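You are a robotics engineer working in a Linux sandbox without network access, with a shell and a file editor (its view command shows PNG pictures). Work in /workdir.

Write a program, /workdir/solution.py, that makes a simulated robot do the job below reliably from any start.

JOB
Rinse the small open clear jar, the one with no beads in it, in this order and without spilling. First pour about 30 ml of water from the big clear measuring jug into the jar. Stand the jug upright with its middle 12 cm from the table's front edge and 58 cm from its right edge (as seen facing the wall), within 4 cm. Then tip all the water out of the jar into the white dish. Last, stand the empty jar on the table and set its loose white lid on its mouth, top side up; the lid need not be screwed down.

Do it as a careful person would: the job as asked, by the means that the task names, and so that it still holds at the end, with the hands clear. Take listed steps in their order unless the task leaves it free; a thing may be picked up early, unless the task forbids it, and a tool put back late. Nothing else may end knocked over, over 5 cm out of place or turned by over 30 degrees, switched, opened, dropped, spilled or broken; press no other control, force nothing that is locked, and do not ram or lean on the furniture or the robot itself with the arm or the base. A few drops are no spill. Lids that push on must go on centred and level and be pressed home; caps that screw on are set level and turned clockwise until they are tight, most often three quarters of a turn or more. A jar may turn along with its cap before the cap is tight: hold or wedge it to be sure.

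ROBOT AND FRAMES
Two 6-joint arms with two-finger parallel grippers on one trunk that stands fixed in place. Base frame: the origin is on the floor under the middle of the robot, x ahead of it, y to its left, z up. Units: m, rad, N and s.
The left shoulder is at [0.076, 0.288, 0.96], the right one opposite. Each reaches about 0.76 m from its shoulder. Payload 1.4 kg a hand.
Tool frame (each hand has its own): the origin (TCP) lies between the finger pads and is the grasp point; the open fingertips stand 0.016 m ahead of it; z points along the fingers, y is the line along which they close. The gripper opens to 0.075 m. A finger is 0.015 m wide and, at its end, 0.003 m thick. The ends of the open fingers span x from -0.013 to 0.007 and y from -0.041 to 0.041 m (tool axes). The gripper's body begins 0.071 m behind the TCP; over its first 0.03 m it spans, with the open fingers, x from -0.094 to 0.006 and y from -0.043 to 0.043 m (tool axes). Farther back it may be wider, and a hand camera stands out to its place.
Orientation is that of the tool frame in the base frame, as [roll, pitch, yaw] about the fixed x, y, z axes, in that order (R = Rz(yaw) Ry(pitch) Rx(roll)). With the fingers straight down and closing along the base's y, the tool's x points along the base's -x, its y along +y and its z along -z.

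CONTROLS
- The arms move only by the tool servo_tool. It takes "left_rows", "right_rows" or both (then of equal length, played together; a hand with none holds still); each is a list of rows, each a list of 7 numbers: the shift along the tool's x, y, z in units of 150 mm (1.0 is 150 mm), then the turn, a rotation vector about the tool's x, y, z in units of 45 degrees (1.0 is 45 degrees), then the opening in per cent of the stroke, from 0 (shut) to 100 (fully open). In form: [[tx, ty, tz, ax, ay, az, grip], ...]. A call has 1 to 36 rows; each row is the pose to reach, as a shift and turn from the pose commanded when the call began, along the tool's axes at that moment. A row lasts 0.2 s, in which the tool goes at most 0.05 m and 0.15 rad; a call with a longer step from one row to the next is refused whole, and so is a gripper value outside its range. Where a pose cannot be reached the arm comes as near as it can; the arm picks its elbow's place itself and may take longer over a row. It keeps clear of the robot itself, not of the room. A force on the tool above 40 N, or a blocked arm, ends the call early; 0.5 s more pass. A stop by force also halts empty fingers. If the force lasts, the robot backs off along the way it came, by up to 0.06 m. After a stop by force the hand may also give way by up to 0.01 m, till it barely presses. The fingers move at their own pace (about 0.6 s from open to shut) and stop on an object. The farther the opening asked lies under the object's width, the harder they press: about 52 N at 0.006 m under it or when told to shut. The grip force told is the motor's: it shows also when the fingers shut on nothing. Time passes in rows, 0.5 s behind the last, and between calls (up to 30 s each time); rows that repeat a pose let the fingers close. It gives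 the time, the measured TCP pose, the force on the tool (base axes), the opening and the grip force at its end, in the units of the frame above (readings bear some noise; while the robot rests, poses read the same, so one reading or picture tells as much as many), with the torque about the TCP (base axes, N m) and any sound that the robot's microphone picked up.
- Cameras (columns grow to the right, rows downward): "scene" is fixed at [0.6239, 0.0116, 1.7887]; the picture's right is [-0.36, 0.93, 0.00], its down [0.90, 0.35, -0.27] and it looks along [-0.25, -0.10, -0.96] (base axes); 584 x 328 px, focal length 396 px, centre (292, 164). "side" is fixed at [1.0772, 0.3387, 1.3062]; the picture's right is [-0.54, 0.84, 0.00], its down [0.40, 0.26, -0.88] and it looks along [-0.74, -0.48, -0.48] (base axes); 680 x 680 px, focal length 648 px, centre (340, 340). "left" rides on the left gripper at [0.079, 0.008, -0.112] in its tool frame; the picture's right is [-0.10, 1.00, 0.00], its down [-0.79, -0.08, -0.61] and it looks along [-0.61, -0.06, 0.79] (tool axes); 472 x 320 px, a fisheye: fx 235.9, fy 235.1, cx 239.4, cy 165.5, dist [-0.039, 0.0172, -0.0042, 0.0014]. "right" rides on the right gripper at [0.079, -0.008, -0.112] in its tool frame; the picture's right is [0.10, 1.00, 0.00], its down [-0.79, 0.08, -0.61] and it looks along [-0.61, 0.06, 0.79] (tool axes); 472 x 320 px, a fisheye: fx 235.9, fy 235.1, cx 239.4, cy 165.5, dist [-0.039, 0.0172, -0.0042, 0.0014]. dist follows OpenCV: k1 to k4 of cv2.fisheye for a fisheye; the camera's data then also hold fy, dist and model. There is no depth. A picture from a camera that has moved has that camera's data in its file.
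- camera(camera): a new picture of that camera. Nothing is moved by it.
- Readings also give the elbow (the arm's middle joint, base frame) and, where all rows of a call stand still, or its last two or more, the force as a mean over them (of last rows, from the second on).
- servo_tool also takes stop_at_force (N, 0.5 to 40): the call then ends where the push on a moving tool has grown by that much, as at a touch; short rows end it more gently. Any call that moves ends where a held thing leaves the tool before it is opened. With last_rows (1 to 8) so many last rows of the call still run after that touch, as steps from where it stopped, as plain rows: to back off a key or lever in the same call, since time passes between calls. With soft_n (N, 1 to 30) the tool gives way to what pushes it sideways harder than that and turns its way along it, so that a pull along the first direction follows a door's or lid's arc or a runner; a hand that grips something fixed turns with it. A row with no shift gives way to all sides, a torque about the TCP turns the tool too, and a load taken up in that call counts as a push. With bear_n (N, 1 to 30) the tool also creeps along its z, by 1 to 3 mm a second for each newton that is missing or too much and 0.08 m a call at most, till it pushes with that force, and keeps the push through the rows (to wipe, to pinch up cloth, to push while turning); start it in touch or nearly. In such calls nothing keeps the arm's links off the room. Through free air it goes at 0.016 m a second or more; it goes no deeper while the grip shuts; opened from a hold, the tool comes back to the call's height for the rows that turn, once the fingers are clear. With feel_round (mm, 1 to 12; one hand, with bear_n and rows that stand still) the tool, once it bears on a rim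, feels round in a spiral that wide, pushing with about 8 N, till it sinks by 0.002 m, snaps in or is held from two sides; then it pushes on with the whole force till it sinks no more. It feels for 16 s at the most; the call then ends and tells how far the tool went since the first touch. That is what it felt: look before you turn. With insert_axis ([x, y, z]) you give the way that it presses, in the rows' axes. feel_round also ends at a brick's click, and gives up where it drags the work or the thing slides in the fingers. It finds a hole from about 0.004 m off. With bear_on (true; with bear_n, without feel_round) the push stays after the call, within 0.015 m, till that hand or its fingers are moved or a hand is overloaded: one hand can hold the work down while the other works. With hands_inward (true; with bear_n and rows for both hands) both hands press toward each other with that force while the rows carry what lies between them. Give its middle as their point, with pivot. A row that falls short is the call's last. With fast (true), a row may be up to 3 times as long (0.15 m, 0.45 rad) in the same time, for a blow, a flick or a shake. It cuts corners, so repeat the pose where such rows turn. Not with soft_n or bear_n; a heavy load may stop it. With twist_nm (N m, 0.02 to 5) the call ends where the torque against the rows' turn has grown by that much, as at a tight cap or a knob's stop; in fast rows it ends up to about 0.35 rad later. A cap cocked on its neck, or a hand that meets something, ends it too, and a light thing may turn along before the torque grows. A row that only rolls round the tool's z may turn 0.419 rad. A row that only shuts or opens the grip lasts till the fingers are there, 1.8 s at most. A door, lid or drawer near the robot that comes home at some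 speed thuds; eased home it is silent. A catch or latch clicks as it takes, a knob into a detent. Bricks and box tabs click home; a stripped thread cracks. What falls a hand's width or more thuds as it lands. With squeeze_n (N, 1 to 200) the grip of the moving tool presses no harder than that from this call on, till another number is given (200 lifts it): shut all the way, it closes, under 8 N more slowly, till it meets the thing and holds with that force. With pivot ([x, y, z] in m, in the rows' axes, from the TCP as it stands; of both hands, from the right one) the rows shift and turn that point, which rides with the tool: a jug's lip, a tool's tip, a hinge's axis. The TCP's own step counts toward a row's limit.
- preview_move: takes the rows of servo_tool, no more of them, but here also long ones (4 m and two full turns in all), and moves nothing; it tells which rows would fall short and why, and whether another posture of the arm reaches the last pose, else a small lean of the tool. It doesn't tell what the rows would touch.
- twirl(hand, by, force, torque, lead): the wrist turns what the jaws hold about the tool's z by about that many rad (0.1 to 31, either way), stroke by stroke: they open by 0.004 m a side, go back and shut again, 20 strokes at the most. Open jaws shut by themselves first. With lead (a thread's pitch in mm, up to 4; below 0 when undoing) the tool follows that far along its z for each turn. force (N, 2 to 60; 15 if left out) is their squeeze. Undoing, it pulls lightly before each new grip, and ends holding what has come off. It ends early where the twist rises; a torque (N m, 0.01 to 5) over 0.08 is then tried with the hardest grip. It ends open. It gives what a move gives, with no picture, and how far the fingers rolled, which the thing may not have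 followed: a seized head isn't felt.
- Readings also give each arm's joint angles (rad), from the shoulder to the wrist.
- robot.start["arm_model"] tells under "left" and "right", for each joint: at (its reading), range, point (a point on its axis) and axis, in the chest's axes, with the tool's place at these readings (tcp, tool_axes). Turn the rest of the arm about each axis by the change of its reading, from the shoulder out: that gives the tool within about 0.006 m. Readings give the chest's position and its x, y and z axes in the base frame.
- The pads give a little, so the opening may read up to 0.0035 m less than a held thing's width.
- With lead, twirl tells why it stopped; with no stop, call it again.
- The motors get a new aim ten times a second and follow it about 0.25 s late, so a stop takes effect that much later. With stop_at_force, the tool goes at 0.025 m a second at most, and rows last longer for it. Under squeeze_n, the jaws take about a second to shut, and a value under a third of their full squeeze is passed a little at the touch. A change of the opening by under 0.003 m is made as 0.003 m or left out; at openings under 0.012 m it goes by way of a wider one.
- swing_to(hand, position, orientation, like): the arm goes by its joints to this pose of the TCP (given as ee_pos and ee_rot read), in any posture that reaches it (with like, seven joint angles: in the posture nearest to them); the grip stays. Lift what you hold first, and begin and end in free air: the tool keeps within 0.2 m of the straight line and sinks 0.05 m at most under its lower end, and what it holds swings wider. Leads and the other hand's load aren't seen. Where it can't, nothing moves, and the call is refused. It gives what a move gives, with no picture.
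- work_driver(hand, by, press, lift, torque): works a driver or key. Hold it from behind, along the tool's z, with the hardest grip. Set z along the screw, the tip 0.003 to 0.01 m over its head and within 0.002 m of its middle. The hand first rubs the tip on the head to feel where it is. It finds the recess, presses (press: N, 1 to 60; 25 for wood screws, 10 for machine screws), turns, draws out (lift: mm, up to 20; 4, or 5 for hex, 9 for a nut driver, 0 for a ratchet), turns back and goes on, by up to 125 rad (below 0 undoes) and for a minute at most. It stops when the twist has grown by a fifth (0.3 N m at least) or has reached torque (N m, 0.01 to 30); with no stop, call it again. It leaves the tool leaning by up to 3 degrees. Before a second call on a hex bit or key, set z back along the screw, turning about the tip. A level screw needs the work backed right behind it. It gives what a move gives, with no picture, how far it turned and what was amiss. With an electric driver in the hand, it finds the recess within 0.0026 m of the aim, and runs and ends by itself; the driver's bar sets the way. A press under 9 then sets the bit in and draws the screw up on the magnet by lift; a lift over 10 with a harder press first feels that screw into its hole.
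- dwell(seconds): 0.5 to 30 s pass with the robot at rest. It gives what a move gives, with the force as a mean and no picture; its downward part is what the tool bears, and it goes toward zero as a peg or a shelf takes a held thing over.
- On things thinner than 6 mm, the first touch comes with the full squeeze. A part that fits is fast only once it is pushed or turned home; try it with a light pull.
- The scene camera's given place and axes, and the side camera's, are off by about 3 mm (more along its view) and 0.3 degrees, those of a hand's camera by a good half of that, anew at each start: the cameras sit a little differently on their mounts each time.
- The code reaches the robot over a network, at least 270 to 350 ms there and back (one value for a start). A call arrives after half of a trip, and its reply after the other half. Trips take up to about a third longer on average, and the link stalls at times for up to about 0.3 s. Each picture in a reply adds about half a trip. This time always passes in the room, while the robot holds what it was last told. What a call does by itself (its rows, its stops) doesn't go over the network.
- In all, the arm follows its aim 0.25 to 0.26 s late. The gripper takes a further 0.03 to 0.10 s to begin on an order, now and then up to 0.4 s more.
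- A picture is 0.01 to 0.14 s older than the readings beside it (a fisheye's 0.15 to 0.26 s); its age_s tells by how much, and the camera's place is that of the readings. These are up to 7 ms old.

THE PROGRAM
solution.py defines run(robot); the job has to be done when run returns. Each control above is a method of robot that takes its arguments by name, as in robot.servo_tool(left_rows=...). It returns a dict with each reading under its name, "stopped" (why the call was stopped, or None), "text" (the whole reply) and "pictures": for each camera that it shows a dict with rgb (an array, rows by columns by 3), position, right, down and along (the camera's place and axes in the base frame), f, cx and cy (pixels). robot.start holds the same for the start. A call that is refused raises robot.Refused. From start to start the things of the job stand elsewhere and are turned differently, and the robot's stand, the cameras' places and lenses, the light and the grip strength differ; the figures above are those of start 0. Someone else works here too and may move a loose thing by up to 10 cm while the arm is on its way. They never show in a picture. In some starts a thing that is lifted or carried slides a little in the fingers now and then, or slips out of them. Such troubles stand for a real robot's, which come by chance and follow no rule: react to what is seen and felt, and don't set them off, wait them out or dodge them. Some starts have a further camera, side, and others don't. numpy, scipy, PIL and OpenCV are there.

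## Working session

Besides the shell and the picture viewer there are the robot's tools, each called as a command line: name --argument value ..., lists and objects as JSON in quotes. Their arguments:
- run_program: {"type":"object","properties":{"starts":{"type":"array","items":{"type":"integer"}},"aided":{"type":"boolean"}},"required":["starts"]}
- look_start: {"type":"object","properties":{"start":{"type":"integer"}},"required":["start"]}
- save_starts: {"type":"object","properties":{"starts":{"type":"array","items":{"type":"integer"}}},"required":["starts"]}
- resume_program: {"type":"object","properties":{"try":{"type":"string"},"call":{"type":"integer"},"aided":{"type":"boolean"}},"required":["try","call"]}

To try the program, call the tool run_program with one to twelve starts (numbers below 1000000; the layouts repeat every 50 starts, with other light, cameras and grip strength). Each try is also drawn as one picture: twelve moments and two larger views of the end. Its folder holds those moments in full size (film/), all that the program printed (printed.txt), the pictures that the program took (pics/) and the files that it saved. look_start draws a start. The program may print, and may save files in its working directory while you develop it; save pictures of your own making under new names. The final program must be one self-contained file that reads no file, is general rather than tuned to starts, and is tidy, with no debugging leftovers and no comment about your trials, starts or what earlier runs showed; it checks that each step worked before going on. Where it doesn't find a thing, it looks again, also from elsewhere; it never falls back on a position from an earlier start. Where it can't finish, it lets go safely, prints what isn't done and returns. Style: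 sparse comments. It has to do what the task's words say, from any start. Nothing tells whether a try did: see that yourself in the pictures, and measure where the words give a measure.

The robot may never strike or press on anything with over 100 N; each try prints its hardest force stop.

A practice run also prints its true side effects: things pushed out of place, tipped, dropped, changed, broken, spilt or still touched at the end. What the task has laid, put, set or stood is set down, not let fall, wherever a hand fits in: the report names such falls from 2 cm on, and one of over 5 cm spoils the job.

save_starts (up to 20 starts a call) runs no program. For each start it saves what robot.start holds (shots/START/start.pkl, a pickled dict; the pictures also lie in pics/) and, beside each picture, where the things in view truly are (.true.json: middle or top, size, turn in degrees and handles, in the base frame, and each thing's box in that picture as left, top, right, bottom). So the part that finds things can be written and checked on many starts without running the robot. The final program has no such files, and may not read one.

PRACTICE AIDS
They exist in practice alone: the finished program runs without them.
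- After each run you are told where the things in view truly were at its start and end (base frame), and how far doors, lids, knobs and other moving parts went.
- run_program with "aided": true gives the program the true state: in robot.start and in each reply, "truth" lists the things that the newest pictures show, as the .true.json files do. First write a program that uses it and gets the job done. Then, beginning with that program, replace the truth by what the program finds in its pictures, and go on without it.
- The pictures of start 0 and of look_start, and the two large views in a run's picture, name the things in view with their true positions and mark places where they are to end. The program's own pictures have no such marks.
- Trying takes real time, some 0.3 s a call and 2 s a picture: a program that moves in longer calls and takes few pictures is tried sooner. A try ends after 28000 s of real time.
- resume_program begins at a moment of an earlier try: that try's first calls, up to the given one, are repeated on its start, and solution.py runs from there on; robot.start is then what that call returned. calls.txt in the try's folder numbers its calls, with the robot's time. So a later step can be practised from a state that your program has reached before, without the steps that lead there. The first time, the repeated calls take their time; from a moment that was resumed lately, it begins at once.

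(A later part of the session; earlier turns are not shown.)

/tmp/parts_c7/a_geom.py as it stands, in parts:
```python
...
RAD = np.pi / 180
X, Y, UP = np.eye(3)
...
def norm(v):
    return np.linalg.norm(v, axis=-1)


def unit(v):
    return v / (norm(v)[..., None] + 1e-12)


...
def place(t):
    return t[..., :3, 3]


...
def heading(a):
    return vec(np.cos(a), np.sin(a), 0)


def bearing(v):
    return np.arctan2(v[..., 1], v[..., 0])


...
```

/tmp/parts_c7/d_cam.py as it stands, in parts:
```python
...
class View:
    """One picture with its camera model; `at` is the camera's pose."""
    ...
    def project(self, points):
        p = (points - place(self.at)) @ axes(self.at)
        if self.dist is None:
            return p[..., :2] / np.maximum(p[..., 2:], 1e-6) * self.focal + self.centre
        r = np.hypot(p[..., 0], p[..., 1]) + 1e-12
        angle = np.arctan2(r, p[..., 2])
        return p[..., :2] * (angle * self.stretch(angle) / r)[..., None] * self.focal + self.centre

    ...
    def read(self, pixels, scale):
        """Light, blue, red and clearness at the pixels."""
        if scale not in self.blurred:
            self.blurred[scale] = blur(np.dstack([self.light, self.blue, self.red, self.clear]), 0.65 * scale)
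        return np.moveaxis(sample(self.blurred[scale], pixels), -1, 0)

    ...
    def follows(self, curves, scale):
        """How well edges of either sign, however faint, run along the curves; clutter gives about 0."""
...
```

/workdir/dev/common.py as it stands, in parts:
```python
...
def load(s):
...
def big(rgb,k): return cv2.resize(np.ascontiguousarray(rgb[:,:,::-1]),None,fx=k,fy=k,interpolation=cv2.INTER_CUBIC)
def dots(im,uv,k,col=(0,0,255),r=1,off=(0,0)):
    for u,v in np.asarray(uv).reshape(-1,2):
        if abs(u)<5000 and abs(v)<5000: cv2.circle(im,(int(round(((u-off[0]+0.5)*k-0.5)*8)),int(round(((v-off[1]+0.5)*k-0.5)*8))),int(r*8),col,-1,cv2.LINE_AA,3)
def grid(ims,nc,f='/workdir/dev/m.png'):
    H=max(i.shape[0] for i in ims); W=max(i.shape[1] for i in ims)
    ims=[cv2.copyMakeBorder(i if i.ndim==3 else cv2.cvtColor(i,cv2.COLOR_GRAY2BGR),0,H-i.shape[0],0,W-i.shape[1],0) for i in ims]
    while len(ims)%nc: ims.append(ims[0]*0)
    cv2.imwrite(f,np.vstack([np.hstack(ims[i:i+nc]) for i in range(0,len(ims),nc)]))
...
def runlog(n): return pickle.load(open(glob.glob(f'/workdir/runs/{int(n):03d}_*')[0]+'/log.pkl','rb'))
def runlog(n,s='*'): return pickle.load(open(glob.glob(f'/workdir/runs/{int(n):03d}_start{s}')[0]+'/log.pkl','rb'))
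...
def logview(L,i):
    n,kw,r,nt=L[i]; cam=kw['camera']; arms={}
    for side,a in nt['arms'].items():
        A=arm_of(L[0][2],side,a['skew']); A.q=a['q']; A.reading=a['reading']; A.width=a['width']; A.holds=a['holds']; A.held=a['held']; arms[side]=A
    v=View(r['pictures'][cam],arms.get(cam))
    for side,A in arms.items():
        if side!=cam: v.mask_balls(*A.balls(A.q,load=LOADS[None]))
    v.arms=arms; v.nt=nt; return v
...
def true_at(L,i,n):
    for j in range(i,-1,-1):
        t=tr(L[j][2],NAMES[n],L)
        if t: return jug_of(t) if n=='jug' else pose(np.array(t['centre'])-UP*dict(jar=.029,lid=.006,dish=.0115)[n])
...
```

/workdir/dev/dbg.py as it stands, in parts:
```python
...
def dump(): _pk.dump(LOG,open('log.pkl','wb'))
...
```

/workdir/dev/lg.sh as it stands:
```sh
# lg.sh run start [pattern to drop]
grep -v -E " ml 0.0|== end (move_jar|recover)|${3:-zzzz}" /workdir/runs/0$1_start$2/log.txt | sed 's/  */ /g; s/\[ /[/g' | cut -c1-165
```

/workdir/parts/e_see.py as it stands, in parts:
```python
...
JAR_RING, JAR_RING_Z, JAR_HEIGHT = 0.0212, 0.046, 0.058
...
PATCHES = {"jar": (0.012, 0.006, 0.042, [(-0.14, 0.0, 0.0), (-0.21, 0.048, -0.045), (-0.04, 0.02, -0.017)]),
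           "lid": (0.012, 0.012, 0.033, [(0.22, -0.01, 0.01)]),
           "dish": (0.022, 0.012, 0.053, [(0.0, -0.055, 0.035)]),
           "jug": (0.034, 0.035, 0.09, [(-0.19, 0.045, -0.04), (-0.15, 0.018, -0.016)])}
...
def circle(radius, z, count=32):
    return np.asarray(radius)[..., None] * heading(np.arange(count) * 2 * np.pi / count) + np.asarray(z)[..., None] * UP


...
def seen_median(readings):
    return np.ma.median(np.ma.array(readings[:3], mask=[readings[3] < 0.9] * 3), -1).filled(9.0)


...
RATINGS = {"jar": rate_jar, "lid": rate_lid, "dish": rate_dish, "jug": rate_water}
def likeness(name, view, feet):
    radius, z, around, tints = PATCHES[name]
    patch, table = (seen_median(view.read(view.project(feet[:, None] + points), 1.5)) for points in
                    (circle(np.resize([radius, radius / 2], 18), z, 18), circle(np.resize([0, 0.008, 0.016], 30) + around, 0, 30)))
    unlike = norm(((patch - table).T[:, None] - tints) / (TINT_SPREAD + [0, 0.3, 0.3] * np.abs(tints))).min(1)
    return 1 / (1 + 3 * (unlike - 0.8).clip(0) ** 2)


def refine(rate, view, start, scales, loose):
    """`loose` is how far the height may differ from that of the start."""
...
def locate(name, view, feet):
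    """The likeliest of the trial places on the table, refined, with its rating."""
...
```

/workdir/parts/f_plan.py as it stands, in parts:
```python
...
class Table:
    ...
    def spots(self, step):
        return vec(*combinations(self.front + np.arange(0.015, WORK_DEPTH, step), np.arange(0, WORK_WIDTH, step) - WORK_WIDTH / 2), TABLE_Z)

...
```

```bash
cd /workdir; cat parts/e_see.py
```

```text
# ------------------------------------------------------------------ things
# A thing's frame has its origin under its middle; the jug's x points to the spout.
# A rating tells how well a picture agrees with each trial place: about 0 for bare table.

JAR_RING, JAR_RING_Z, JAR_HEIGHT = 0.0212, 0.046, 0.058
JAR_BORE, JAR_FLOOR, LABEL_Z = 0.0205, 0.0025, 0.0285
JAR_LIP = np.array([0.0195, 0.0, JAR_HEIGHT])
LID_RADIUS, LID_HEIGHT, LID_SEAT = 0.0222, 0.012, 0.052
DISH_RADIUS, DISH_HEIGHT = 0.039, 0.023
JUG_HEIGHT, JUG_FLOOR, USUAL_LEVEL = 0.145, 0.003, 0.037
JUG_LIP = np.array([0.0715, 0.0, JUG_HEIGHT])
HANDLE_BEND = np.linspace(0, np.pi / 2, 7)
HANDLE = np.concatenate([vec(np.linspace(-0.06, -0.071, 3), 0, 0.1335),
                         vec(-0.075 - 0.0195 * np.sin(HANDLE_BEND), 0, 0.114 + 0.0195 * np.cos(HANDLE_BEND)),
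                         np.linspace([-0.0945, 0, 0.107], [-0.09, 0, 0.035], 12)])

# A patch of each thing (radius, height), the radius of the table round it, and the tints it may have against that table.
PATCHES = {"jar": (0.012, 0.006, 0.042, [(-0.14, 0.0, 0.0), (-0.21, 0.048, -0.045), (-0.04, 0.02, -0.017)]),
           "lid": (0.012, 0.012, 0.033, [(0.22, -0.01, 0.01)]),
           "dish": (0.022, 0.012, 0.053, [(0.0, -0.055, 0.035)]),
           "jug": (0.034, 0.035, 0.09, [(-0.19, 0.045, -0.04), (-0.15, 0.018, -0.016)])}
TINT_SPREAD = np.array([0.13, 0.03, 0.025])


def circle(radius, z, count=32):
    return np.asarray(radius)[..., None] * heading(np.arange(count) * 2 * np.pi / count) + np.asarray(z)[..., None] * UP


def spots(middle, reach, step):
    span = np.arange(-reach, reach + step / 2, step)
    offsets = vec(*combinations(span, span), 0)
    return middle + offsets[norm(offsets) <= reach + 1e-6]


def soft(value, half):
    return value / (np.abs(value) + half)


def seen_mean(values, clear):
    seen = clear > 0.9
    return (values * seen).sum(-1) / np.maximum(seen.sum(-1), 0.5 * seen.shape[-1])


def seen_median(readings):
    return np.ma.median(np.ma.array(readings[:3], mask=[readings[3] < 0.9] * 3), -1).filled(9.0)


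def table_edge(views, start, along, outward):
    """How far `outward` from `start` the first long step in brightness lies."""
    steps, found = np.arange(0, 0.45, 0.002), []
    for view in views:
        inner, on, outer = view.across(start + steps[:, None, None] * outward + np.linspace(0, 1, 60)[:, None] * along, 1.6)
        strength = np.abs(seen_mean(soft(inner[0] - outer[0], 0.06), np.minimum(inner[3], outer[3])))
        first = np.argmax(strength > 0.65)
        if first:
            found.append(steps[first + np.argmax(strength[first:first + 10])])
    return np.median(found) if found else None


def rate_jar(view, feet, scale):
    """The white ring under the neck is bright, but for its far side when that is seen from low down."""
    toward = place(view.at) - feet - UP * JAR_RING_Z
    angles = np.linspace(-np.pi, np.pi, 48, endpoint=False)
    near = ((120 * RAD - np.abs(angles)) / (15 * RAD)).clip(np.sign(unit(toward)[:, 2:] - 0.8), 1)
    ring = JAR_RING * heading(bearing(toward)[:, None] + angles) + UP * (JAR_RING_Z - 0.0005 * (1 - near[..., None]))
    inner, on, outer = view.across(feet[:, None] + ring, scale * max(1, round(0.27 / norm(toward).mean(), 1)))
    ridge = near * (on[0] - (inner[0] + outer[0]) / 2) - 0.35 * np.abs(near * (inner[0] - outer[0]))
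    return seen_mean(soft(ridge, 0.04).clip(-0.3), on[3])


def rate_lid(view, feet, scale):
    inner, on, outer = view.across(feet[:, None] + circle(LID_RADIUS, LID_HEIGHT), scale)
    return seen_mean(soft(inner[0] - outer[0], 0.15), on[3])


def rate_dish(view, feet, scale):
    inner, on, outer = view.across(feet[:, None] + circle(DISH_RADIUS, DISH_HEIGHT), scale)
    return seen_mean(soft((inner[0] + 2 * on[0]) / 3 - outer[0], 0.12), on[3])


def jug_radius(z):
    return 0.051 + 0.0075 * np.asarray(z) / JUG_HEIGHT


def jug_ring(z, angles):
    spout = 0.013 * np.exp(-(angles / 0.33) ** 2) * ((z - JUG_HEIGHT) / 0.025 + 1).clip(0) ** 2
    return (jug_radius(z) + spout)[..., None] * heading(angles) + z[..., None] * UP


def outline(line, eyes, half_axes):
    """Both outlines of a tube round `line`, seen from the eyes; its section is an ellipse."""
    sideways = unit(np.cross(np.gradient(line, axis=0), line - eyes[:, None]))
    reach = sideways * half_axes ** 2 / norm(sideways * half_axes)[..., None]
    return np.stack([line + reach, line - reach], 1)


def rate_jug_edges(view, poses, scale, handle=0.8):
    eyes = apply(inv(poses), place(view.at))
    heights = np.linspace(0.005, 0.135, 20)
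    parts = ((1.0, jug_ring(np.array(JUG_HEIGHT), np.linspace(-np.pi, np.pi, 60))[None, None]),
             (0.7, circle(0.0505, 0.002, 40)[None, None]),
             (0.8, outline(heights[:, None] * UP, eyes, jug_radius(heights)[:, None])),
             (handle, outline(HANDLE, eyes, np.array([0.005, 0.0105, 0.005]))))
    return sum(weight * view.follows(apply(poses[:, None], part), scale).mean((1, 2)) for weight, part in parts if weight)


def rate_water(view, feet, scale, level=np.array([USUAL_LEVEL])):
    inner, on, outer = view.across(feet[:, None] + circle(jug_radius(level[:, None]) - 0.002, level[:, None]), scale)
    teal = inner - outer
    return seen_mean(soft(teal[1] - teal[2] - 0.3 * teal[0], 0.04), on[3])


RATINGS = {"jar": rate_jar, "lid": rate_lid, "dish": rate_dish, "jug": rate_water}


def likeness(name, view, feet):
    radius, z, around, tints = PATCHES[name]
    patch, table = (seen_median(view.read(view.project(feet[:, None] + points), 1.5)) for points in
                    (circle(np.resize([radius, radius / 2], 18), z, 18), circle(np.resize([0, 0.008, 0.016], 30) + around, 0, 30)))
    unlike = norm(((patch - table).T[:, None] - tints) / (TINT_SPREAD + [0, 0.3, 0.3] * np.abs(tints))).min(1)
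    return 1 / (1 + 3 * (unlike - 0.8).clip(0) ** 2)


def refine(rate, view, start, scales, loose):
    """`loose` is how far the height may differ from that of the start."""
    best = start
    for scale in scales:
        best, score = maximise(lambda p: rate(view, p, scale) - 0.01 * ((p[:, 2] - start[2]) / loose) ** 2,
                               best, np.array([0.002, 0.002, min(0.002, loose)]) * scale, 10, 60)
    return best, score


def locate(name, view, feet):
    """The likeliest of the trial places on the table, refined, with its rating."""
    rate, (scales, loose) = RATINGS[name], ((1.0,), 0.001) if view.dist is None else ((2.0, 1.0), 0.004)
    scores = rate(view, feet, scales[0])
    top = np.argsort(-scores)[:2000]
    feet, scores, found = feet[top], scores[top] * likeness(name, view, feet[top]), []
    for _ in range(6):
        start = feet[np.argmax(scores)]
        scores[norm(feet - start) < 0.012] = -1
        best, score = refine(rate, view, start, scales, loose)
        found.append((best, score * likeness(name, view, best[None])[0]))
    return max(found, key=lambda pair: pair[1])


def fit(rate, view, start, spread, scales, pivot=np.zeros(3)):
    """The pose near `start` that rates best; `spread` is its likely shift and turn, in its own axes."""
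    def trial(x):
        x = x * spread
        return start @ pose(pivot + x[..., :3], turn(x[..., 3:])) @ pose(-pivot)

    best = np.zeros(6)
    for scale in scales:
        best, score = maximise(lambda x: rate(view, trial(x), scale) - 0.015 * (x * x).sum(-1), best, [0.33 * scale] * 6, 14, 90)
    return trial(best), score


def fit_held_jug(view, thought, grip):
    """The jug's pose and rating; its handle may have turned about the point `grip` and slid through the fingers."""
    angle, ahead, drop = combinations(np.arange(-4, 37, 2) * RAD, np.arange(-0.032, 0.021, 0.004), np.arange(-0.008, 0.06, 0.004))
    shifts = ahead[:, None] * np.cross(thought[:3, 1], UP) - drop[:, None] * UP
    trials = shifted(thought, shifts) @ pose(grip, about(Y, angle)) @ pose(-grip)
    likeliest = np.argsort(2 * norm(shifts) - rate_jug_edges(view, trials, 2.0))[:3]
    spread = np.array([0.005, 0.003, 0.005, 0.0, 0.04, 0.0])
    fits = [fit(rate_jug_edges, view, start, spread, (2.0, 1.0), grip) for start in (thought, *trials[likeliest])]
    return max(fits, key=lambda pair: pair[1] - 2 * norm(place(pair[0]) - place(thought)))


def rate_lid_edges(view, poses, scale):
    near = bearing(apply(inv(poses[0]), place(view.at))) + np.linspace(-1.3, 1.3, 16)
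    top, skirt = circle(LID_RADIUS, LID_HEIGHT, 48), LID_RADIUS * heading(near)
    return view.follows(apply(poses, top), scale).mean(-1) + 0.4 * view.follows(apply(poses, skirt), scale).mean(-1)


def measure_jug(views, feet, likely_yaw=None):
    """The standing jug's pose and its water level; hand cameras count most."""
    def rate(view, x, scale, handle):
        edges = rate_jug_edges(view, pose(x[:, :3], about(UP, x[:, 4])), scale, handle)
        return edges + 0.7 * rate_water(view, x[:, :3], scale, x[:, 3]) - 0.02 * ((x[:, 2] - TABLE_Z) / 0.005) ** 2

    yaws = np.arange(-180, 180, 3) * RAD
    votes, fits = 0 if likely_yaw is None else 0.3 * np.cos(yaws - likely_yaw), []
    for view, foot in zip(views, feet):
        best = np.r_[foot, USUAL_LEVEL, 0]
        for scale in (2.0, 1.0):
            best, _ = maximise(lambda x: rate(view, x, scale, 0), best, np.array([0.002, 0.002, 0.001, 0.003, 0]) * scale, 10, 60)
        votes = votes + rate_jug_edges(view, pose(best[:3], about(UP, yaws)), 1.5)
        fits.append(best[:4])
    fits = [maximise(lambda x: rate(view, x, 1.0, 0.8), np.r_[start, yaws[np.argmax(votes)]], [0.0015, 0.0015, 0.001, 0.002, 0.04])[0]
            for view, start in zip(views, fits)]
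    best = np.average(fits, 0, [0.01 if view.dist is None else 1 for view in views])
    return pose(best[:3], about(UP, best[4])), best[3]


def jug_cells():
    span = np.arange(-0.06, 0.06, 0.003)
    cells = vec(*combinations(span, span, np.arange(JUG_FLOOR, JUG_HEIGHT, 0.001)))
    return cells[norm(cells[:, :2]) < jug_radius(cells[:, 2]) - 0.002]


def brimming_tilt(level):
    """The tilt at which a jug that is filled so far begins to pour."""
    cells = jug_cells()
    to_brim = JUG_LIP - 0.006 * X - cells
    return np.quantile(np.arctan2(to_brim[:, 2], to_brim[:, 0]), (cells[:, 2] > level).mean())


def water_aside(view, jug, level):
    """How far to the side of the tilted jug's supposed middle the front of its water is seen from above."""
    cells = jug_cells()
    points = apply(jug, cells)
    surface = points[np.abs(points[:, 2] - np.quantile(points[:, 2], (cells[:, 2] < level).mean())) < 0.001]
    aside = jug[:3, 1]
    ahead, middle = np.cross(aside, UP), surface.mean(0)
    rows = ((surface - middle) @ ahead).max() - np.arange(0.0, 0.05, 0.002)
    offsets, outward = np.arange(-22, 23) * 0.001, np.outer([1, -1], np.arange(70) * 0.001)
    across = (offsets[:, None] + outward[:, None])[..., None, None]
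    _, blue, red, clear = view.read(view.project(middle + rows[:, None] * ahead + across * aside), 1.0)
    if (clear > 0.98).mean() < 0.3:
        return 0.0
    wet = ((blue - red - np.percentile((blue - red)[clear > 0.98], 15)) / 0.04 - 0.7).clip(0, 1)
    uneven = ((wet[0] - wet[1]) ** 2 * (clear.min(0) > 0.98)).sum((1, 2))
    best = np.argmin(uneven[5:-5]) + 5
    return offsets[best] if uneven[[best - 5, best + 5]].min() > uneven[best] + 40 else 0.0


def water_in_jar(view, foot, dry=None):
    """Millilitres in the jar, from the height of its dark teal surface; `dry` is the same view without water."""
    toward = place(view.at) - foot
    u, z = combinations(np.arange(-0.018, 0.0185, 0.001), np.arange(-0.03, 0.05, 0.0005))
    points = foot + u[:, None] * heading(bearing(toward) + np.pi / 2) + z[:, None] * UP

    def tint(seen, shade):
        light, blue, red, _ = seen.read(seen.project(np.concatenate([points, foot + circle(0.045, 0.0)])), 1.2)
        values = blue - red - shade * light
        return values[:len(points)] - np.median(values[len(points):])

    signal = tint(view, 0) if dry is None else tint(view, 0.2) - tint(dry, 0.2)
    slant = np.sqrt(JAR_BORE ** 2 - u * u) * (toward[2] - z) / norm(toward[:2])
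    depths = np.arange(0, 0.04, 0.00025)
    within = np.abs(z - JAR_FLOOR - depths[:, None]) < slant
    strongest = max(0.05, np.percentile(signal[within.any(0)], 94))
    hidden = (np.abs(z + 1.1 * slant - LABEL_Z) < 0.0095) | (np.abs(z + slant - JAR_RING_Z) < 0.003)
    votes = within @ (signal / strongest - 0.55).clip(-0.4 * ~hidden, 0.4) / within.sum(1)
    return 1e6 * np.pi * JAR_BORE ** 2 * depths[np.argmax(votes)] * (votes.max() > 0.05)
```

```bash
cd /workdir; sed -n 70,200p dev/common.py; bash dev/lg.sh 30 11 " ml " | sed -n 1,70p
```

```text
def plot(series,xr,yr,size=(400,160),title=''):
    im=np.full((size[1],size[0],3),255,'u1'); f=lambda x,y: np.stack([(np.asarray(x)-xr[0])/(xr[1]-xr[0])*size[0],(1-(np.asarray(y)-yr[0])/(yr[1]-yr[0]))*size[1]],-1).clip(-5000,5000).astype(np.int32)
    cv2.polylines(im,[f([0,0],yr)],False,(200,200,200)); cv2.polylines(im,[f(xr,[0,0])],False,(200,200,200))
    for x,y,col in series: cv2.polylines(im,[f(x,y)],False,col,1,cv2.LINE_AA)
    cv2.rectangle(im,(0,0),(size[0]-1,size[1]-1),(0,0,0)); cv2.putText(im,str(title),(4,14),0,0.45,(0,0,0),1); return im
COL={'left':(0,160,0),'right':(255,0,0),'scene':(0,0,255)}

def logview(L,i):
    n,kw,r,nt=L[i]; cam=kw['camera']; arms={}
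    for side,a in nt['arms'].items():
        A=arm_of(L[0][2],side,a['skew']); A.q=a['q']; A.reading=a['reading']; A.width=a['width']; A.holds=a['holds']; A.held=a['held']; arms[side]=A
    v=View(r['pictures'][cam],arms.get(cam))
    for side,A in arms.items():
        if side!=cam: v.mask_balls(*A.balls(A.q,load=LOADS[None]))
    v.arms=arms; v.nt=nt; return v
NAMES={'jug':'water jug','jar':'spare bead jar','lid':'jar lid','dish':'sorting dish'}
def true_at(L,i,n):
    for j in range(i,-1,-1):
        t=tr(L[j][2],NAMES[n],L)
        if t: return jug_of(t) if n=='jug' else pose(np.array(t['centre'])-UP*dict(jar=.029,lid=.006,dish=.0115)[n])
def cams(L,where): return [i for i,(n,kw,r,nt) in enumerate(L) if n=='camera' and nt['where'].endswith(where+'/see')]
def draw_jug(im,v,P,k,c,off=(0,0)):
    eyes=apply(inv(P),place(v.at))[None]; h=np.linspace(0.005,0.135,20)
    for pts in(jug_ring(np.array(JUG_HEIGHT),np.linspace(-np.pi,np.pi,60)),circle(.0505,.002,40),outline(h[:,None]*UP,eyes,jug_radius(h)[:,None]).reshape(-1,3),outline(HANDLE,eyes,np.array([0.005,0.0105,0.005])).reshape(-1,3)):
        dots(im,v.project(apply(P,pts)),k,c,0.7,off)
def job_at(L,i):
    """A Job in the state noted with call i (before that call's reply was taken)."""
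    J=Job(Fake(L[0][2])); nt=L[i][3]; J.things.update({k:v.copy() for k,v in nt['things'].items()}); J.level=nt['level']
    for A in J.arms:
        a=nt['arms'][A.side]; A.calibrate(a['skew'])
        for k in('q','goal','bias','held','holds','weight','reading','width'): setattr(A,k,a[k])
        A.opening=A.width
    tb=tr(L[0][2],'work table'); J.table.front=tb['top'][0]-tb['size'][1]/2-.03 if tb else .3; J.table.right=tb['top'][1]-tb['size'][0]/2-.03 if tb else -.7
    k=[j for j in range(1,i) if L[j][0]=='camera' and L[j][1]['camera']=='scene' and L[j][3]['where'] in('prepare/see','recover/see')][-1]
    J.overview=logview(L,k); keep=dict(J.things); J.things.update(L[k+1][3]['things']); J.table.map_clutter(J.overview); J.things.clear(); J.things.update(keep)
    return J
def limits(J,arm,q,skip=(),opening=None,load=None):
    s=J.planner; centres,radii=arm.balls(q,opening,load); posts=s.table.posts(skip)
    aside=norm(centres[...,None,:2]-posts[:,:2])-posts[:,2]; above=centres[...,2:]-posts[:,3]
    things=(np.hypot(aside.clip(0),above.clip(0))+np.maximum(aside,above).clip(None,0)).min(-1); h=centres[...,2]-TABLE_Z
    o=[a for a in J.arms if a is not arm][0]; oc,orad=o.balls(o.q)
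    G=dict(things=things,table=h+.014,clutter=np.maximum(h-CLUTTER_HEIGHT,s.table.bare(centres))+.022,mount=np.maximum(centres[...,0]-MOUNT_FRONT,centres[...,2]-MOUNT_TOP),other=(norm(centres[...,None,:]-oc)-orad).min(-1))
    for k,g in G.items(): print('%8s'%k,((g-radii).min(-1)*1e3).round().astype(int))
    print('  margin',(margin(q)*100).round().astype(int))
14 t33 survey {'jar': [-1.0, -2.0, -0.0], 'lid': [-1.0, -3.0, -0.0], 'dish': [-1.0, -3.0, -1.0], 'jug': [-1.0, 0.0, 3.0]}
14 t33 skew [-5. 3.1 5.6] [0.6 0.8 0.4] edges 0.400 -0.646
16 t41 confirm jug True 0.49 [-2.4 -3.6 1.7]
18 t45 confirm jug True 0.60 [-1.7 0.5 -4.9]
18 t45 jug [-2.6 -0.5 0.6] yaw 1.2 level 0.0328 onset 63.4
20 t58 *** MOVED jar [-62. -16. 0.]
21 t58 confirm jar False 0.59 [-0.7 1.6 -1.7]
23 t62 confirm jar True 0.50 [-1. 2.2 -0.9]
24 t66 reach jar track [-1.1 1.6 -1.1]
26 t71 lift jar left w 0.0441 weight 0.0 track [-2. 2.9 -7.9]
30 t80 set_down [490. 40. 760.]
34 t96 reach jug track [-0.2 1.1 1.1]
37 t102 lift jug right w 0.0042 weight 5.6 track [0.8 2.2 2.3]
42 t115 set_down [483.8 -198.9 760.1]
44 t117 TROUBLE in confirm : the jug is not where it was
46 t123 survey {'lid': [-1.0, -3.0, -0.0], 'dish': [-1.0, -3.0, -1.0], 'jar': [-6.0, 3.0, 0.0], 'jug': [-13.0, 2.0, 1.0]}
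48 t129 confirm jug True 0.47 [-1.8 -3.5 -0.9]
50 t133 confirm jug True 0.58 [-2.7 0.1 -4.1]
50 t133 jug [-3. -1.7 0.2] yaw 1.4 level 0.0336 onset 63.0
54 t148 reach jug track [0.7 0.7 0.9]
57 t154 lift jug right w 0.0042 weight 5.7 track [1.4 1.2 1.9]
62 t166 set_down [493.9 -202.1 759.7]
64 t169 TROUBLE in confirm : the jug is not where it was
66 t174 survey {'lid': [-1.0, -3.0, -0.0], 'dish': [-1.0, -3.0, -1.0], 'jar': [-6.0, 3.0, 0.0], 'jug': [-13.0, 3.0, 0.0]}
68 t180 TROUBLE in confirm : the jug is not where it was
70 t186 survey {'lid': [-1.0, -3.0, -0.0], 'dish': [-1.0, -3.0, -1.0], 'jar': [-6.0, 3.0, 0.0]}
78 t215 confirm jug True 0.46 [-1.2 -1.1 -1.3]
80 t219 confirm jug True 0.57 [-2. -0.8 -4.2]
80 t219 jug [-3.2 -1.7 1.6] yaw -0.2 level 0.0349 onset 62.6
82 t225 confirm jar True 0.48 [-0.8 -2.1 0. ]
84 t232 confirm jar True 0.55 [-1.7 -0.3 -1.2]
86 t236 confirm jar True 0.60 [-0. -2.9 -2.6]
86 t236 watch_jar [-2.4 -1.5 -1.3]
89 t246 reach jug track [0.6 0.4 0.4]
92 t252 lift jug right w 0.0217 weight 4.2 track [10.7 0.4 21.5]
95 t258 TROUBLE in watch_jug : the jug has slid too far in the fingers
103 t284 set_down [495. -80. 760.]
105 t292 survey {'lid': [-1.0, -3.0, -0.0], 'dish': [-1.0, -3.0, -1.0], 'jar': [-2.0, -1.0, -1.0], 'jug': [-0.0, -10.0, 1.0]}
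106 t292 confirm jar True 0.41 [-1.1 -1.9 -1.6]
108 t300 confirm jar True 0.42 [-1.7 -0.3 -1.1]
110 t304 confirm jar True 0.53 [-1.1 -2.3 -1.8]
110 t304 watch_jar [-2.4 -1.5 -1. ]
113 t316 reach jug track [-2.8 -0.5 -2.8]
116 t322 lift jug right w 0.0203 weight 5.9 track [2.9 1.8 6.9]
119 t326 watch_jug [0.13, 0.73, 0.75, 0.72, 0.81, 0.81, 0.82, 0.81] tilt 14.1 true 14.2 lip err [2.2 -6.8 1.8] true lip-jar [-18.7 6.6 156.2]
120 t326 aside 3.0
122 t332 watch_jug [0.95, 0.95, 0.93, 0.94] tilt 35.2 true 34.5 lip err [1.5 -6.3 1. ] true lip-jar [-16. 6.8 122. ]
123 t332 aside 2.0
125 t337 watch_jug [0.84, 0.84, 0.83, 0.83] tilt 52.7 true 52.3 lip err [-0.6 -3.2 0.1] true lip-jar [-5.6 3.6 88.2]
126 t337 aside 0.0
128 t341 watch_jug [0.84, 0.84, 0.84, 0.8] tilt 59.6 true 58.5 lip err [1.9 -4. -1.3] true lip-jar [-2.2 6. 76.5]
129 t341 aside 0.0
171 t388 == end fill
179 t409 set_down [523. -60.8 760. ]
181 t417 confirm jug True 0.84 [0.6 -0.8 0.5]
181 t417 == end stand_jug
183 t423 confirm dish True 0.65 [-1.8 2.1 1.7]
185 t427 confirm jar True 0.55 [-0.6 0.5 -1.4]
186 t431 reach jar track [-3.1 1.9 -0.9]
188 t436 lift jar left w 0.0451 weight 0.0 track [-1.9 1.8 -6.4]
190 t443 confirm dish True 0.60 [-1.1 -3.1 1.6]
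198 t474 set_down [535. 280. 760.]
199 t474 confirm jar True 0.62 [-2.2 5.8 0.1]
199 t474 == end empty
201 t479 confirm lid True 0.70 [-4.6 2.4 0.9]
202 t483 reach lid track [1.1 -0.5 3.5]
203 t483 lid_seen [0.48] [-3.4 1.1 -1.3] tilt 0.1 z -1.4 like 0.18 ('true', array([-36., -78., 0.]), 0)
205 t488 lift lid left w 0.0437 weight 0.0 track [-2.1 0.4 -3.9]
206 t491 !! stopped in row 7 (left hand): the held thing left the tool; the commanded pose is now the measured one cap/set_lid
207 t492 TROUBLE in set_lid : the left arm stopped: it lost the lid
```

```bash
cd /workdir; cat > /tmp/t.py <<'P'
exec(open('dev/common.py').read())
ims=[]
for run,s,i,name in ((30,10,21,'jar'),(30,17,144,'jar'),(30,11,44,'jug'),(30,11,48,'jug')):
    L=runlog(run,s); v=logview(L,i); T=true_at(L,i,name); th=place(v.nt['things'][name])
    im=big(v.rgb,1); uv=v.project(place(T)+UP*.03); k=4 if name=='jar' else 2; w=160//k
    u0,v0=int(np.clip(uv[0]-w,0,472-2*w)),int(np.clip(uv[1]-w,0,320-2*w))
    c=big(v.rgb[v0:v0+2*w,u0:u0+2*w],k)
    feet=spots(th,0.024,0.003); best,score=locate(name,v,feet)
    b2,s2=refine(RATINGS[name],v,place(T),(2.,1.),0.004)
    print(run,s,i,'found',(best-place(T))*1e3,'%.2f'%score,'from truth',(b2-place(T))*1e3,'%.2f like %.2f'%(s2,likeness(name,v,b2[None])[0]))
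    radius, z, around, tints = PATCHES[name]
    patch, table = (seen_median(v.read(v.project(b2[None,None] + points), 1.5)) for points in (circle(np.resize([radius, radius / 2], 18), z, 18), circle(np.resize([0, 0.008, 0.016], 30) + around, 0, 30)))
    print('  tint',(patch-table).T,tints)
    dots(im,v.project(b2+circle(np.resize([0, 0.008, 0.016], 30) + around, 0, 30)),1,(0,255,0),1); dots(im,v.project(b2+circle(np.resize([radius, radius / 2], 18), z, 18)),1,(0,0,255),0.6)
    ims.append(np.hstack([im,c]))
grid(ims,2)
P
python3 /tmp/t.py
```

```text
30 10 21 found [ 4.075  -0.2008  1.9023] 0.19 from truth [ 4.0324 -0.1935  1.9519] 0.62 like 0.31
  tint [[-0.1994 -0.0392  0.0234]] [(-0.14, 0.0, 0.0), (-0.21, 0.048, -0.045), (-0.04, 0.02, -0.017)]
30 17 144 found [ 4.0123 -3.0385  3.2371] 0.17 from truth [ 3.9348 -2.9486  3.2783] 0.17 like 1.00
  tint [[ 0.0219  0.0121 -0.0109]] [(-0.14, 0.0, 0.0), (-0.21, 0.048, -0.045), (-0.04, 0.02, -0.017)]
30 11 44 found [-3.8243 -4.2578 -0.5674] 0.41 from truth [-3.5353 -3.9172 -1.1546] 0.41 like 1.00
  tint [[-0.1644  0.0119 -0.0132]] [(-0.19, 0.045, -0.04), (-0.15, 0.018, -0.016)]
30 11 48 found [-1.7824 -3.493  -0.9278] 0.47 from truth [-1.8014 -3.5108 -0.9479] 0.47 like 1.00
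  tint [[-0.1669  0.0136 -0.0127]] [(-0.19, 0.045, -0.04), (-0.15, 0.018, -0.016)]
```

View /workdir/dev/m.png

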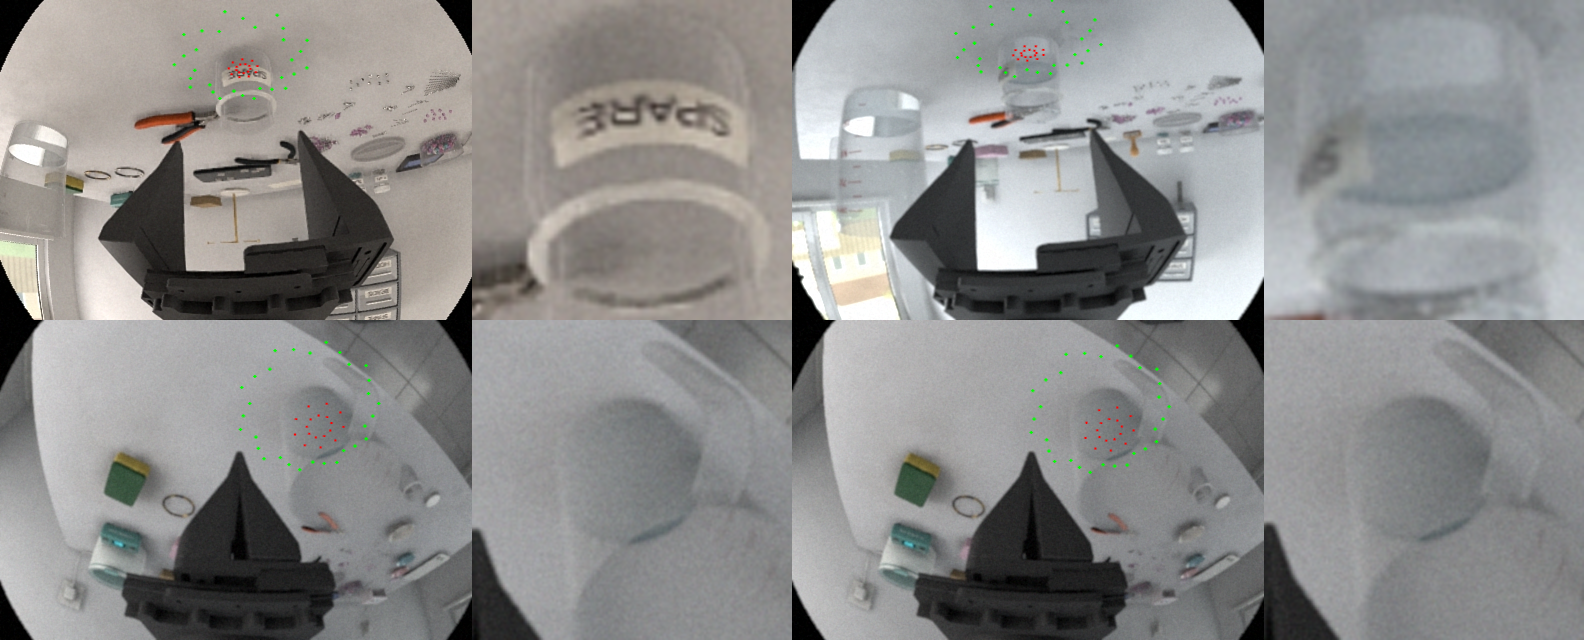

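```bash
cd /workdir; cat > dev/conf.py <<'P'
# builds a small data set of all confirm looks
exec(open('dev/common.py').read())
D=[]
for d in sorted(glob.glob('runs/0*')):
    run=int(d[5:8]); s=int(d.split('start')[1])
    if run<24 or not os.path.exists(d+'/log.txt'): continue
    L=pickle.load(open(d+'/log.pkl','rb'))
    if 'truth' not in L[0][2] or L[0][0]!='start': continue
    seen=set()
    for l in open(d+'/log.txt'):
        w=l.split()
        if len(w)>3 and (w[2]=='confirm' or w[4:5]==['confirm']):
            i=int(w[0]); name=w[3] if w[2]=='confirm' else w[7]
            if L[i][0]!='camera': continue
            v=logview(L,i); T=true_at(L,i,name); key=(name,L[i][3]['where'],L[i][1]['camera'],tuple((place(v.at)*50).round()))
            if key in seen or name not in v.nt['things']: continue
            seen.add(key); v.arms=None; nt=v.nt; v.nt=None
            D.append(dict(run=run,s=s,i=i,name=name,where=nt['where'],cam=L[i][1]['camera'],v={k:x for k,x in v.__dict__.items() if k not in('light','blue','red')},true=place(T),thought=place(nt['things'][name]),wet=any(x in nt['where'] for x in('empty/reach',))))
pickle.dump(D,open('/tmp/conf.pkl','wb')); print(len(D))
P
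cat >> dev/common.py <<'P'
def confs():
    D=pickle.load(open('/tmp/conf.pkl','rb'))
    for d in D:
        v=View.__new__(View); v.__dict__.update(d['v']); red,green,blue=np.moveaxis(np.log(v.rgb.astype(np.float32)+12),-1,0)
        v.light,v.blue,v.red=(red+green+blue)/3,blue-red,red-(green+blue)/2; v.blurred={}; d['v']=v
        yield d
P
cat > /tmp/t.py <<'P'
exec(open('dev/common.py').read())
R={}
for d in confs():
    v,n=d['v'],d['name']; f,here=locate(n,v,spots(d['true'],0.024,0.003))
    feet=spots(d['true'],0.12,0.003); feet=feet[norm(feet-d['true'])>(0.09 if n=='jug' else 0.05)]
    g,other=locate(n,v,feet)
    if norm(g-d['true'])<0.02: other=0
    R.setdefault((n,d['cam']=='scene'),[]).append((here,other,norm((f-d['true'])[:2])*1e3,d['run'],d['s'],d['i'],d['where'].split('/')[-2])); v.blurred={}
for k,r in R.items():
    a=np.array([x[:3] for x in r]); print(k,len(r),'here pct',np.percentile(a[:,0],[0,5,25,50]).round(2),'other',np.percentile(a[:,1],[50,90,100]).round(2),'err',np.percentile(a[:,2],[50,90,100]).round(1))
    for x in sorted(r,key=lambda x:x[0]-x[1])[:5]: print('    %.2f %.2f %.1f'%x[:3],x[3:])
P
python3 dev/conf.py; python3 /tmp/t.py
```

```text
372
('jug', False) 119 here pct [0.32 0.5  0.57 0.59] other [0.15 0.21 0.33] err [2.8 5.2 6.1]
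    0.32 0.21 5.8 (25, 6, 200, 'look_at_jug')
    0.54 0.33 5.2 (30, 14, 18, 'look_at_jug')
    0.45 0.20 4.4 (30, 11, 68, 'look_at_jug')
    0.43 0.18 3.2 (30, 11, 64, 'look_at_jug')
    0.43 0.17 1.5 (30, 11, 44, 'look_at_jug')
('jar', False) 148 here pct [0.17 0.34 0.44 0.48] other [0.12 0.21 0.56] err [ 5.1  8.7 15.8]
    0.55 0.56 1.4 (30, 11, 185, 'reach_for')
    0.20 0.19 4.2 (28, 10, 21, 'reach_for')
    0.19 0.17 1.4 (30, 10, 21, 'reach_for')
    0.17 0.14 5.1 (30, 17, 144, 'reach_for')
    0.27 0.18 4.4 (30, 13, 123, 'reach_for')
('jug', True) 22 here pct [0.56 0.57 0.59 0.68] other [0.18 0.22 0.31] err [ 5.8 11.8 14.1]
    0.59 0.31 11.9 (25, 2, 135, 'stand_jug')
    0.57 0.21 6.2 (30, 15, 116, 'stand_jug')
    0.66 0.28 12.7 (26, 2, 136, 'stand_jug')
    0.57 0.19 6.5 (26, 3, 125, 'stand_jug')
    0.56 0.18 8.1 (28, 3, 125, 'stand_jug')
('dish', False) 22 here pct [0.58 0.62 0.63 0.64] other [0.05 0.07 0.08] err [2.7 5.7 7.2]
    0.58 0.04 1.4 (30, 17, 142, 'look_down_at')
    0.62 0.07 5.8 (28, 3, 127, 'look_down_at')
    0.62 0.06 5.7 (26, 3, 127, 'look_down_at')
    0.62 0.07 2.3 (28, 6, 121, 'look_down_at')
    0.62 0.05 2.9 (25, 2, 159, 'look_down_at')
('dish', True) 21 here pct [0.33 0.37 0.5  0.56] other [0.07 0.09 0.19] err [ 6.   8.3 12.4]
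    0.33 0.06 6.5 (28, 9, 192, 'empty')
    0.37 0.07 2.8 (28, 6, 128, 'empty')
    0.37 0.06 1.7 (26, 4, 162, 'empty')
    0.59 0.19 12.4 (30, 12, 133, 'empty')
    0.50 0.09 6.7 (30, 14, 107, 'empty')
('lid', False) 22 here pct [0.66 0.66 0.68 0.68] other [0.11 0.19 0.28] err [3.8 5.3 7.8]
    0.68 0.28 7.8 (30, 12, 146, 'reach_for')
    0.67 0.22 5.3 (26, 3, 145, 'reach_for')
    0.68 0.19 2.2 (25, 0, 170, 'reach_for')
    0.69 0.19 3.8 (30, 14, 119, 'reach_for')
    0.66 0.13 5.6 (28, 3, 145, 'reach_for')
('jar', True) 18 here pct [0.26 0.43 0.54 0.58] other [0.07 0.1  0.12] err [ 5.  10.2 12.4]
    0.26 0.05 7.5 (30, 14, 20, 'fill')
    0.46 0.06 5.5 (30, 15, 19, 'fill')
    0.48 0.07 2.3 (30, 11, 82, 'fill')
    0.48 0.07 3.7 (28, 6, 46, 'fill')
    0.58 0.12 10.4 (28, 8, 37, 'fill')
```

```bash
cd /workdir; cat > /tmp/t.py <<'P'
exec(open('dev/common.py').read())
ims=[]
for d in confs():
    if (d['run'],d['s'],d['i']) not in((30,11,185),(30,13,123),(30,14,20),(30,17,66)): continue
    v,n=d['v'],d['name']; f,here=locate(n,v,spots(d['true'],0.024,0.003))
    feet=spots(d['true'],0.12,0.003); feet=feet[norm(feet-d['true'])>0.05]; g,other=locate(n,v,feet)
    uv=v.project(f+UP*.03); k=8 if d['cam']=='scene' else 3; w=160//k; u0,v0=int(max(0,uv[0]-w)),int(max(0,uv[1]-w))
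    c=big(v.rgb[v0:v0+2*w,u0:u0+2*w],k); im=big(v.rgb,1)[:320,:472].copy()
    dots(im,v.project(g+circle(JAR_RING,JAR_RING_Z)),1,(0,0,255),0.7)
    print(d['s'],refine(rate_jar,v,f,(1.,),.001)[1],likeness(n,v,f[None]))
    ims.append(np.hstack([im,cv2.resize(c,(320,320))]))
grid(ims,2)
P
python3 /tmp/t.py
```

```text
11 0.5526274121220359 [1.]
13 0.284547912752703 [1.]
14 0.2615156481484849 [1.]
17 0.405108511211192 [1.]
```

View /workdir/dev/m.png

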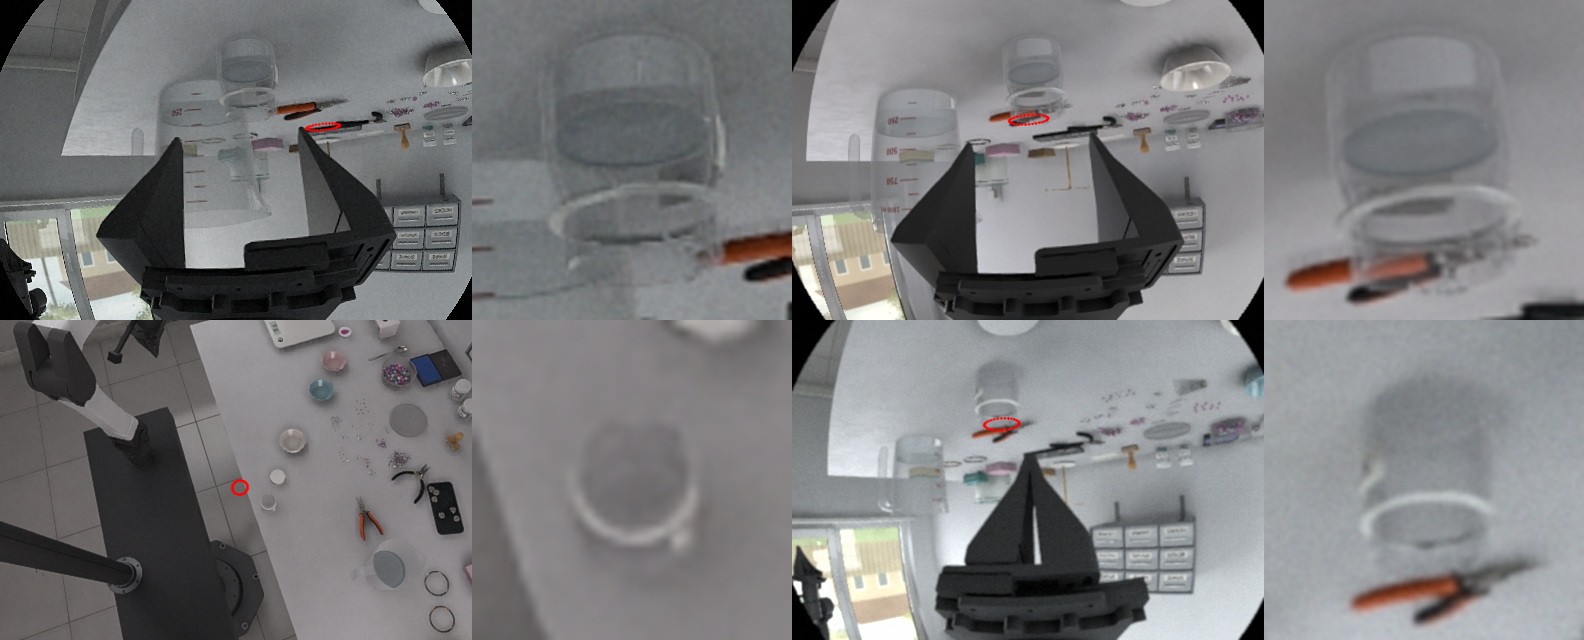

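```bash
cd /workdir; cat > /tmp/t.py <<'P'
exec(open('dev/common.py').read())
ims=[]; rows=[]
def parts(view,feet,scale,R=0.0218):
    az=bearing(place(view.at)-feet)[:,None]; d=norm((place(view.at)-feet)[:,:2])[:,None]
    half=np.arccos(np.clip(R/d,0,1))
    base=R*heading(az+np.linspace(-1.4,1.4,16))+UP*0.001
    z=np.linspace(0.004,0.042,10)[:,None]*UP
    sides=np.stack([R*heading(az+half)+z,R*heading(az-half)+z],1)
    f=lambda c: view.follows(feet[:,None]+c,scale).mean(-1)
    return np.stack([f(base),view.follows(feet[:,None,None]+sides,scale).mean((1,2)),f(circle(JAR_RING,JAR_RING_Z,32)),f(circle(0.0192,JAR_HEIGHT,32))],-1)
for d in confs():
    if d['name']!='jar' or d['cam']=='scene': continue
    v=d['v']; f,here=locate('jar',v,spots(d['true'],0.012,0.003))
    feet=spots(d['true'],0.12,0.003); feet=feet[norm(feet-d['true'])>0.035]
    el=np.arcsin(unit(place(v.at)-f)[2])/RAD
    P=np.array([parts(v,f[None],sc,R)[0] for sc in(1.,2.) for R in (0.0212,0.0218,0.0224)])
    O=parts(v,feet,2.0)
    rows.append((el,here,*P[:,0],*P[:,1],P[0,2],P[3,2],P[0,3],P[3,3],*O.max(0))); v.blurred={}
r=np.array(rows); np.set_printoptions(precision=2)
for lo,hi in((0,32),(32,55),(55,90)):
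    m=(r[:,0]>lo)&(r[:,0]<=hi); print(lo,hi,m.sum())
    for nm,sl in(('here',slice(1,2)),('base',slice(2,8)),('side',slice(8,14)),('ring',slice(14,16)),('mouth',slice(16,18)),('othermax',slice(18,22))):
        print('  ',nm,np.percentile(r[m][:,sl],50,0),'p5',np.percentile(r[m][:,sl],95 if nm=='othermax' else 5,0))
P
python3 /tmp/t.py
```

```text
0 32 35
   here [0.58] p5 [0.3]
   base [0.19 0.2  0.23 0.26 0.27 0.27] p5 [ 0.04  0.01 -0.03  0.1   0.09  0.06]
   side [0.29 0.32 0.31 0.33 0.34 0.34] p5 [0.12 0.06 0.03 0.16 0.13 0.1 ]
   ring [0.2  0.26] p5 [0.07 0.1 ]
   mouth [0.13 0.13] p5 [0.02 0.07]
   othermax [0.41 0.3  0.32 0.32] p5 [0.57 0.35 0.43 0.39]
32 55 63
   here [0.48] p5 [0.35]
   base [0.27 0.28 0.31 0.32 0.34 0.35] p5 [0.12 0.16 0.13 0.21 0.21 0.21]
   side [0.24 0.27 0.27 0.27 0.29 0.27] p5 [0.08 0.12 0.09 0.17 0.16 0.15]
   ring [0.22 0.31] p5 [0.12 0.24]
   mouth [0.13 0.14] p5 [0.01 0.04]
   othermax [0.51 0.27 0.32 0.33] p5 [0.59 0.36 0.44 0.44]
55 90 50
   here [0.47] p5 [0.37]
   base [0.23 0.28 0.32 0.26 0.3  0.32] p5 [0.13 0.18 0.22 0.17 0.2  0.24]
   side [0.15 0.22 0.28 0.21 0.25 0.28] p5 [-0.03  0.07  0.17  0.1   0.14  0.17]
   ring [0.12 0.3 ] p5 [0.03 0.16]
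   mouth [0.12 0.17] p5 [-0.07 -0.08]
   othermax [0.45 0.29 0.24 0.25] p5 [0.54 0.52 0.41 0.45]
```

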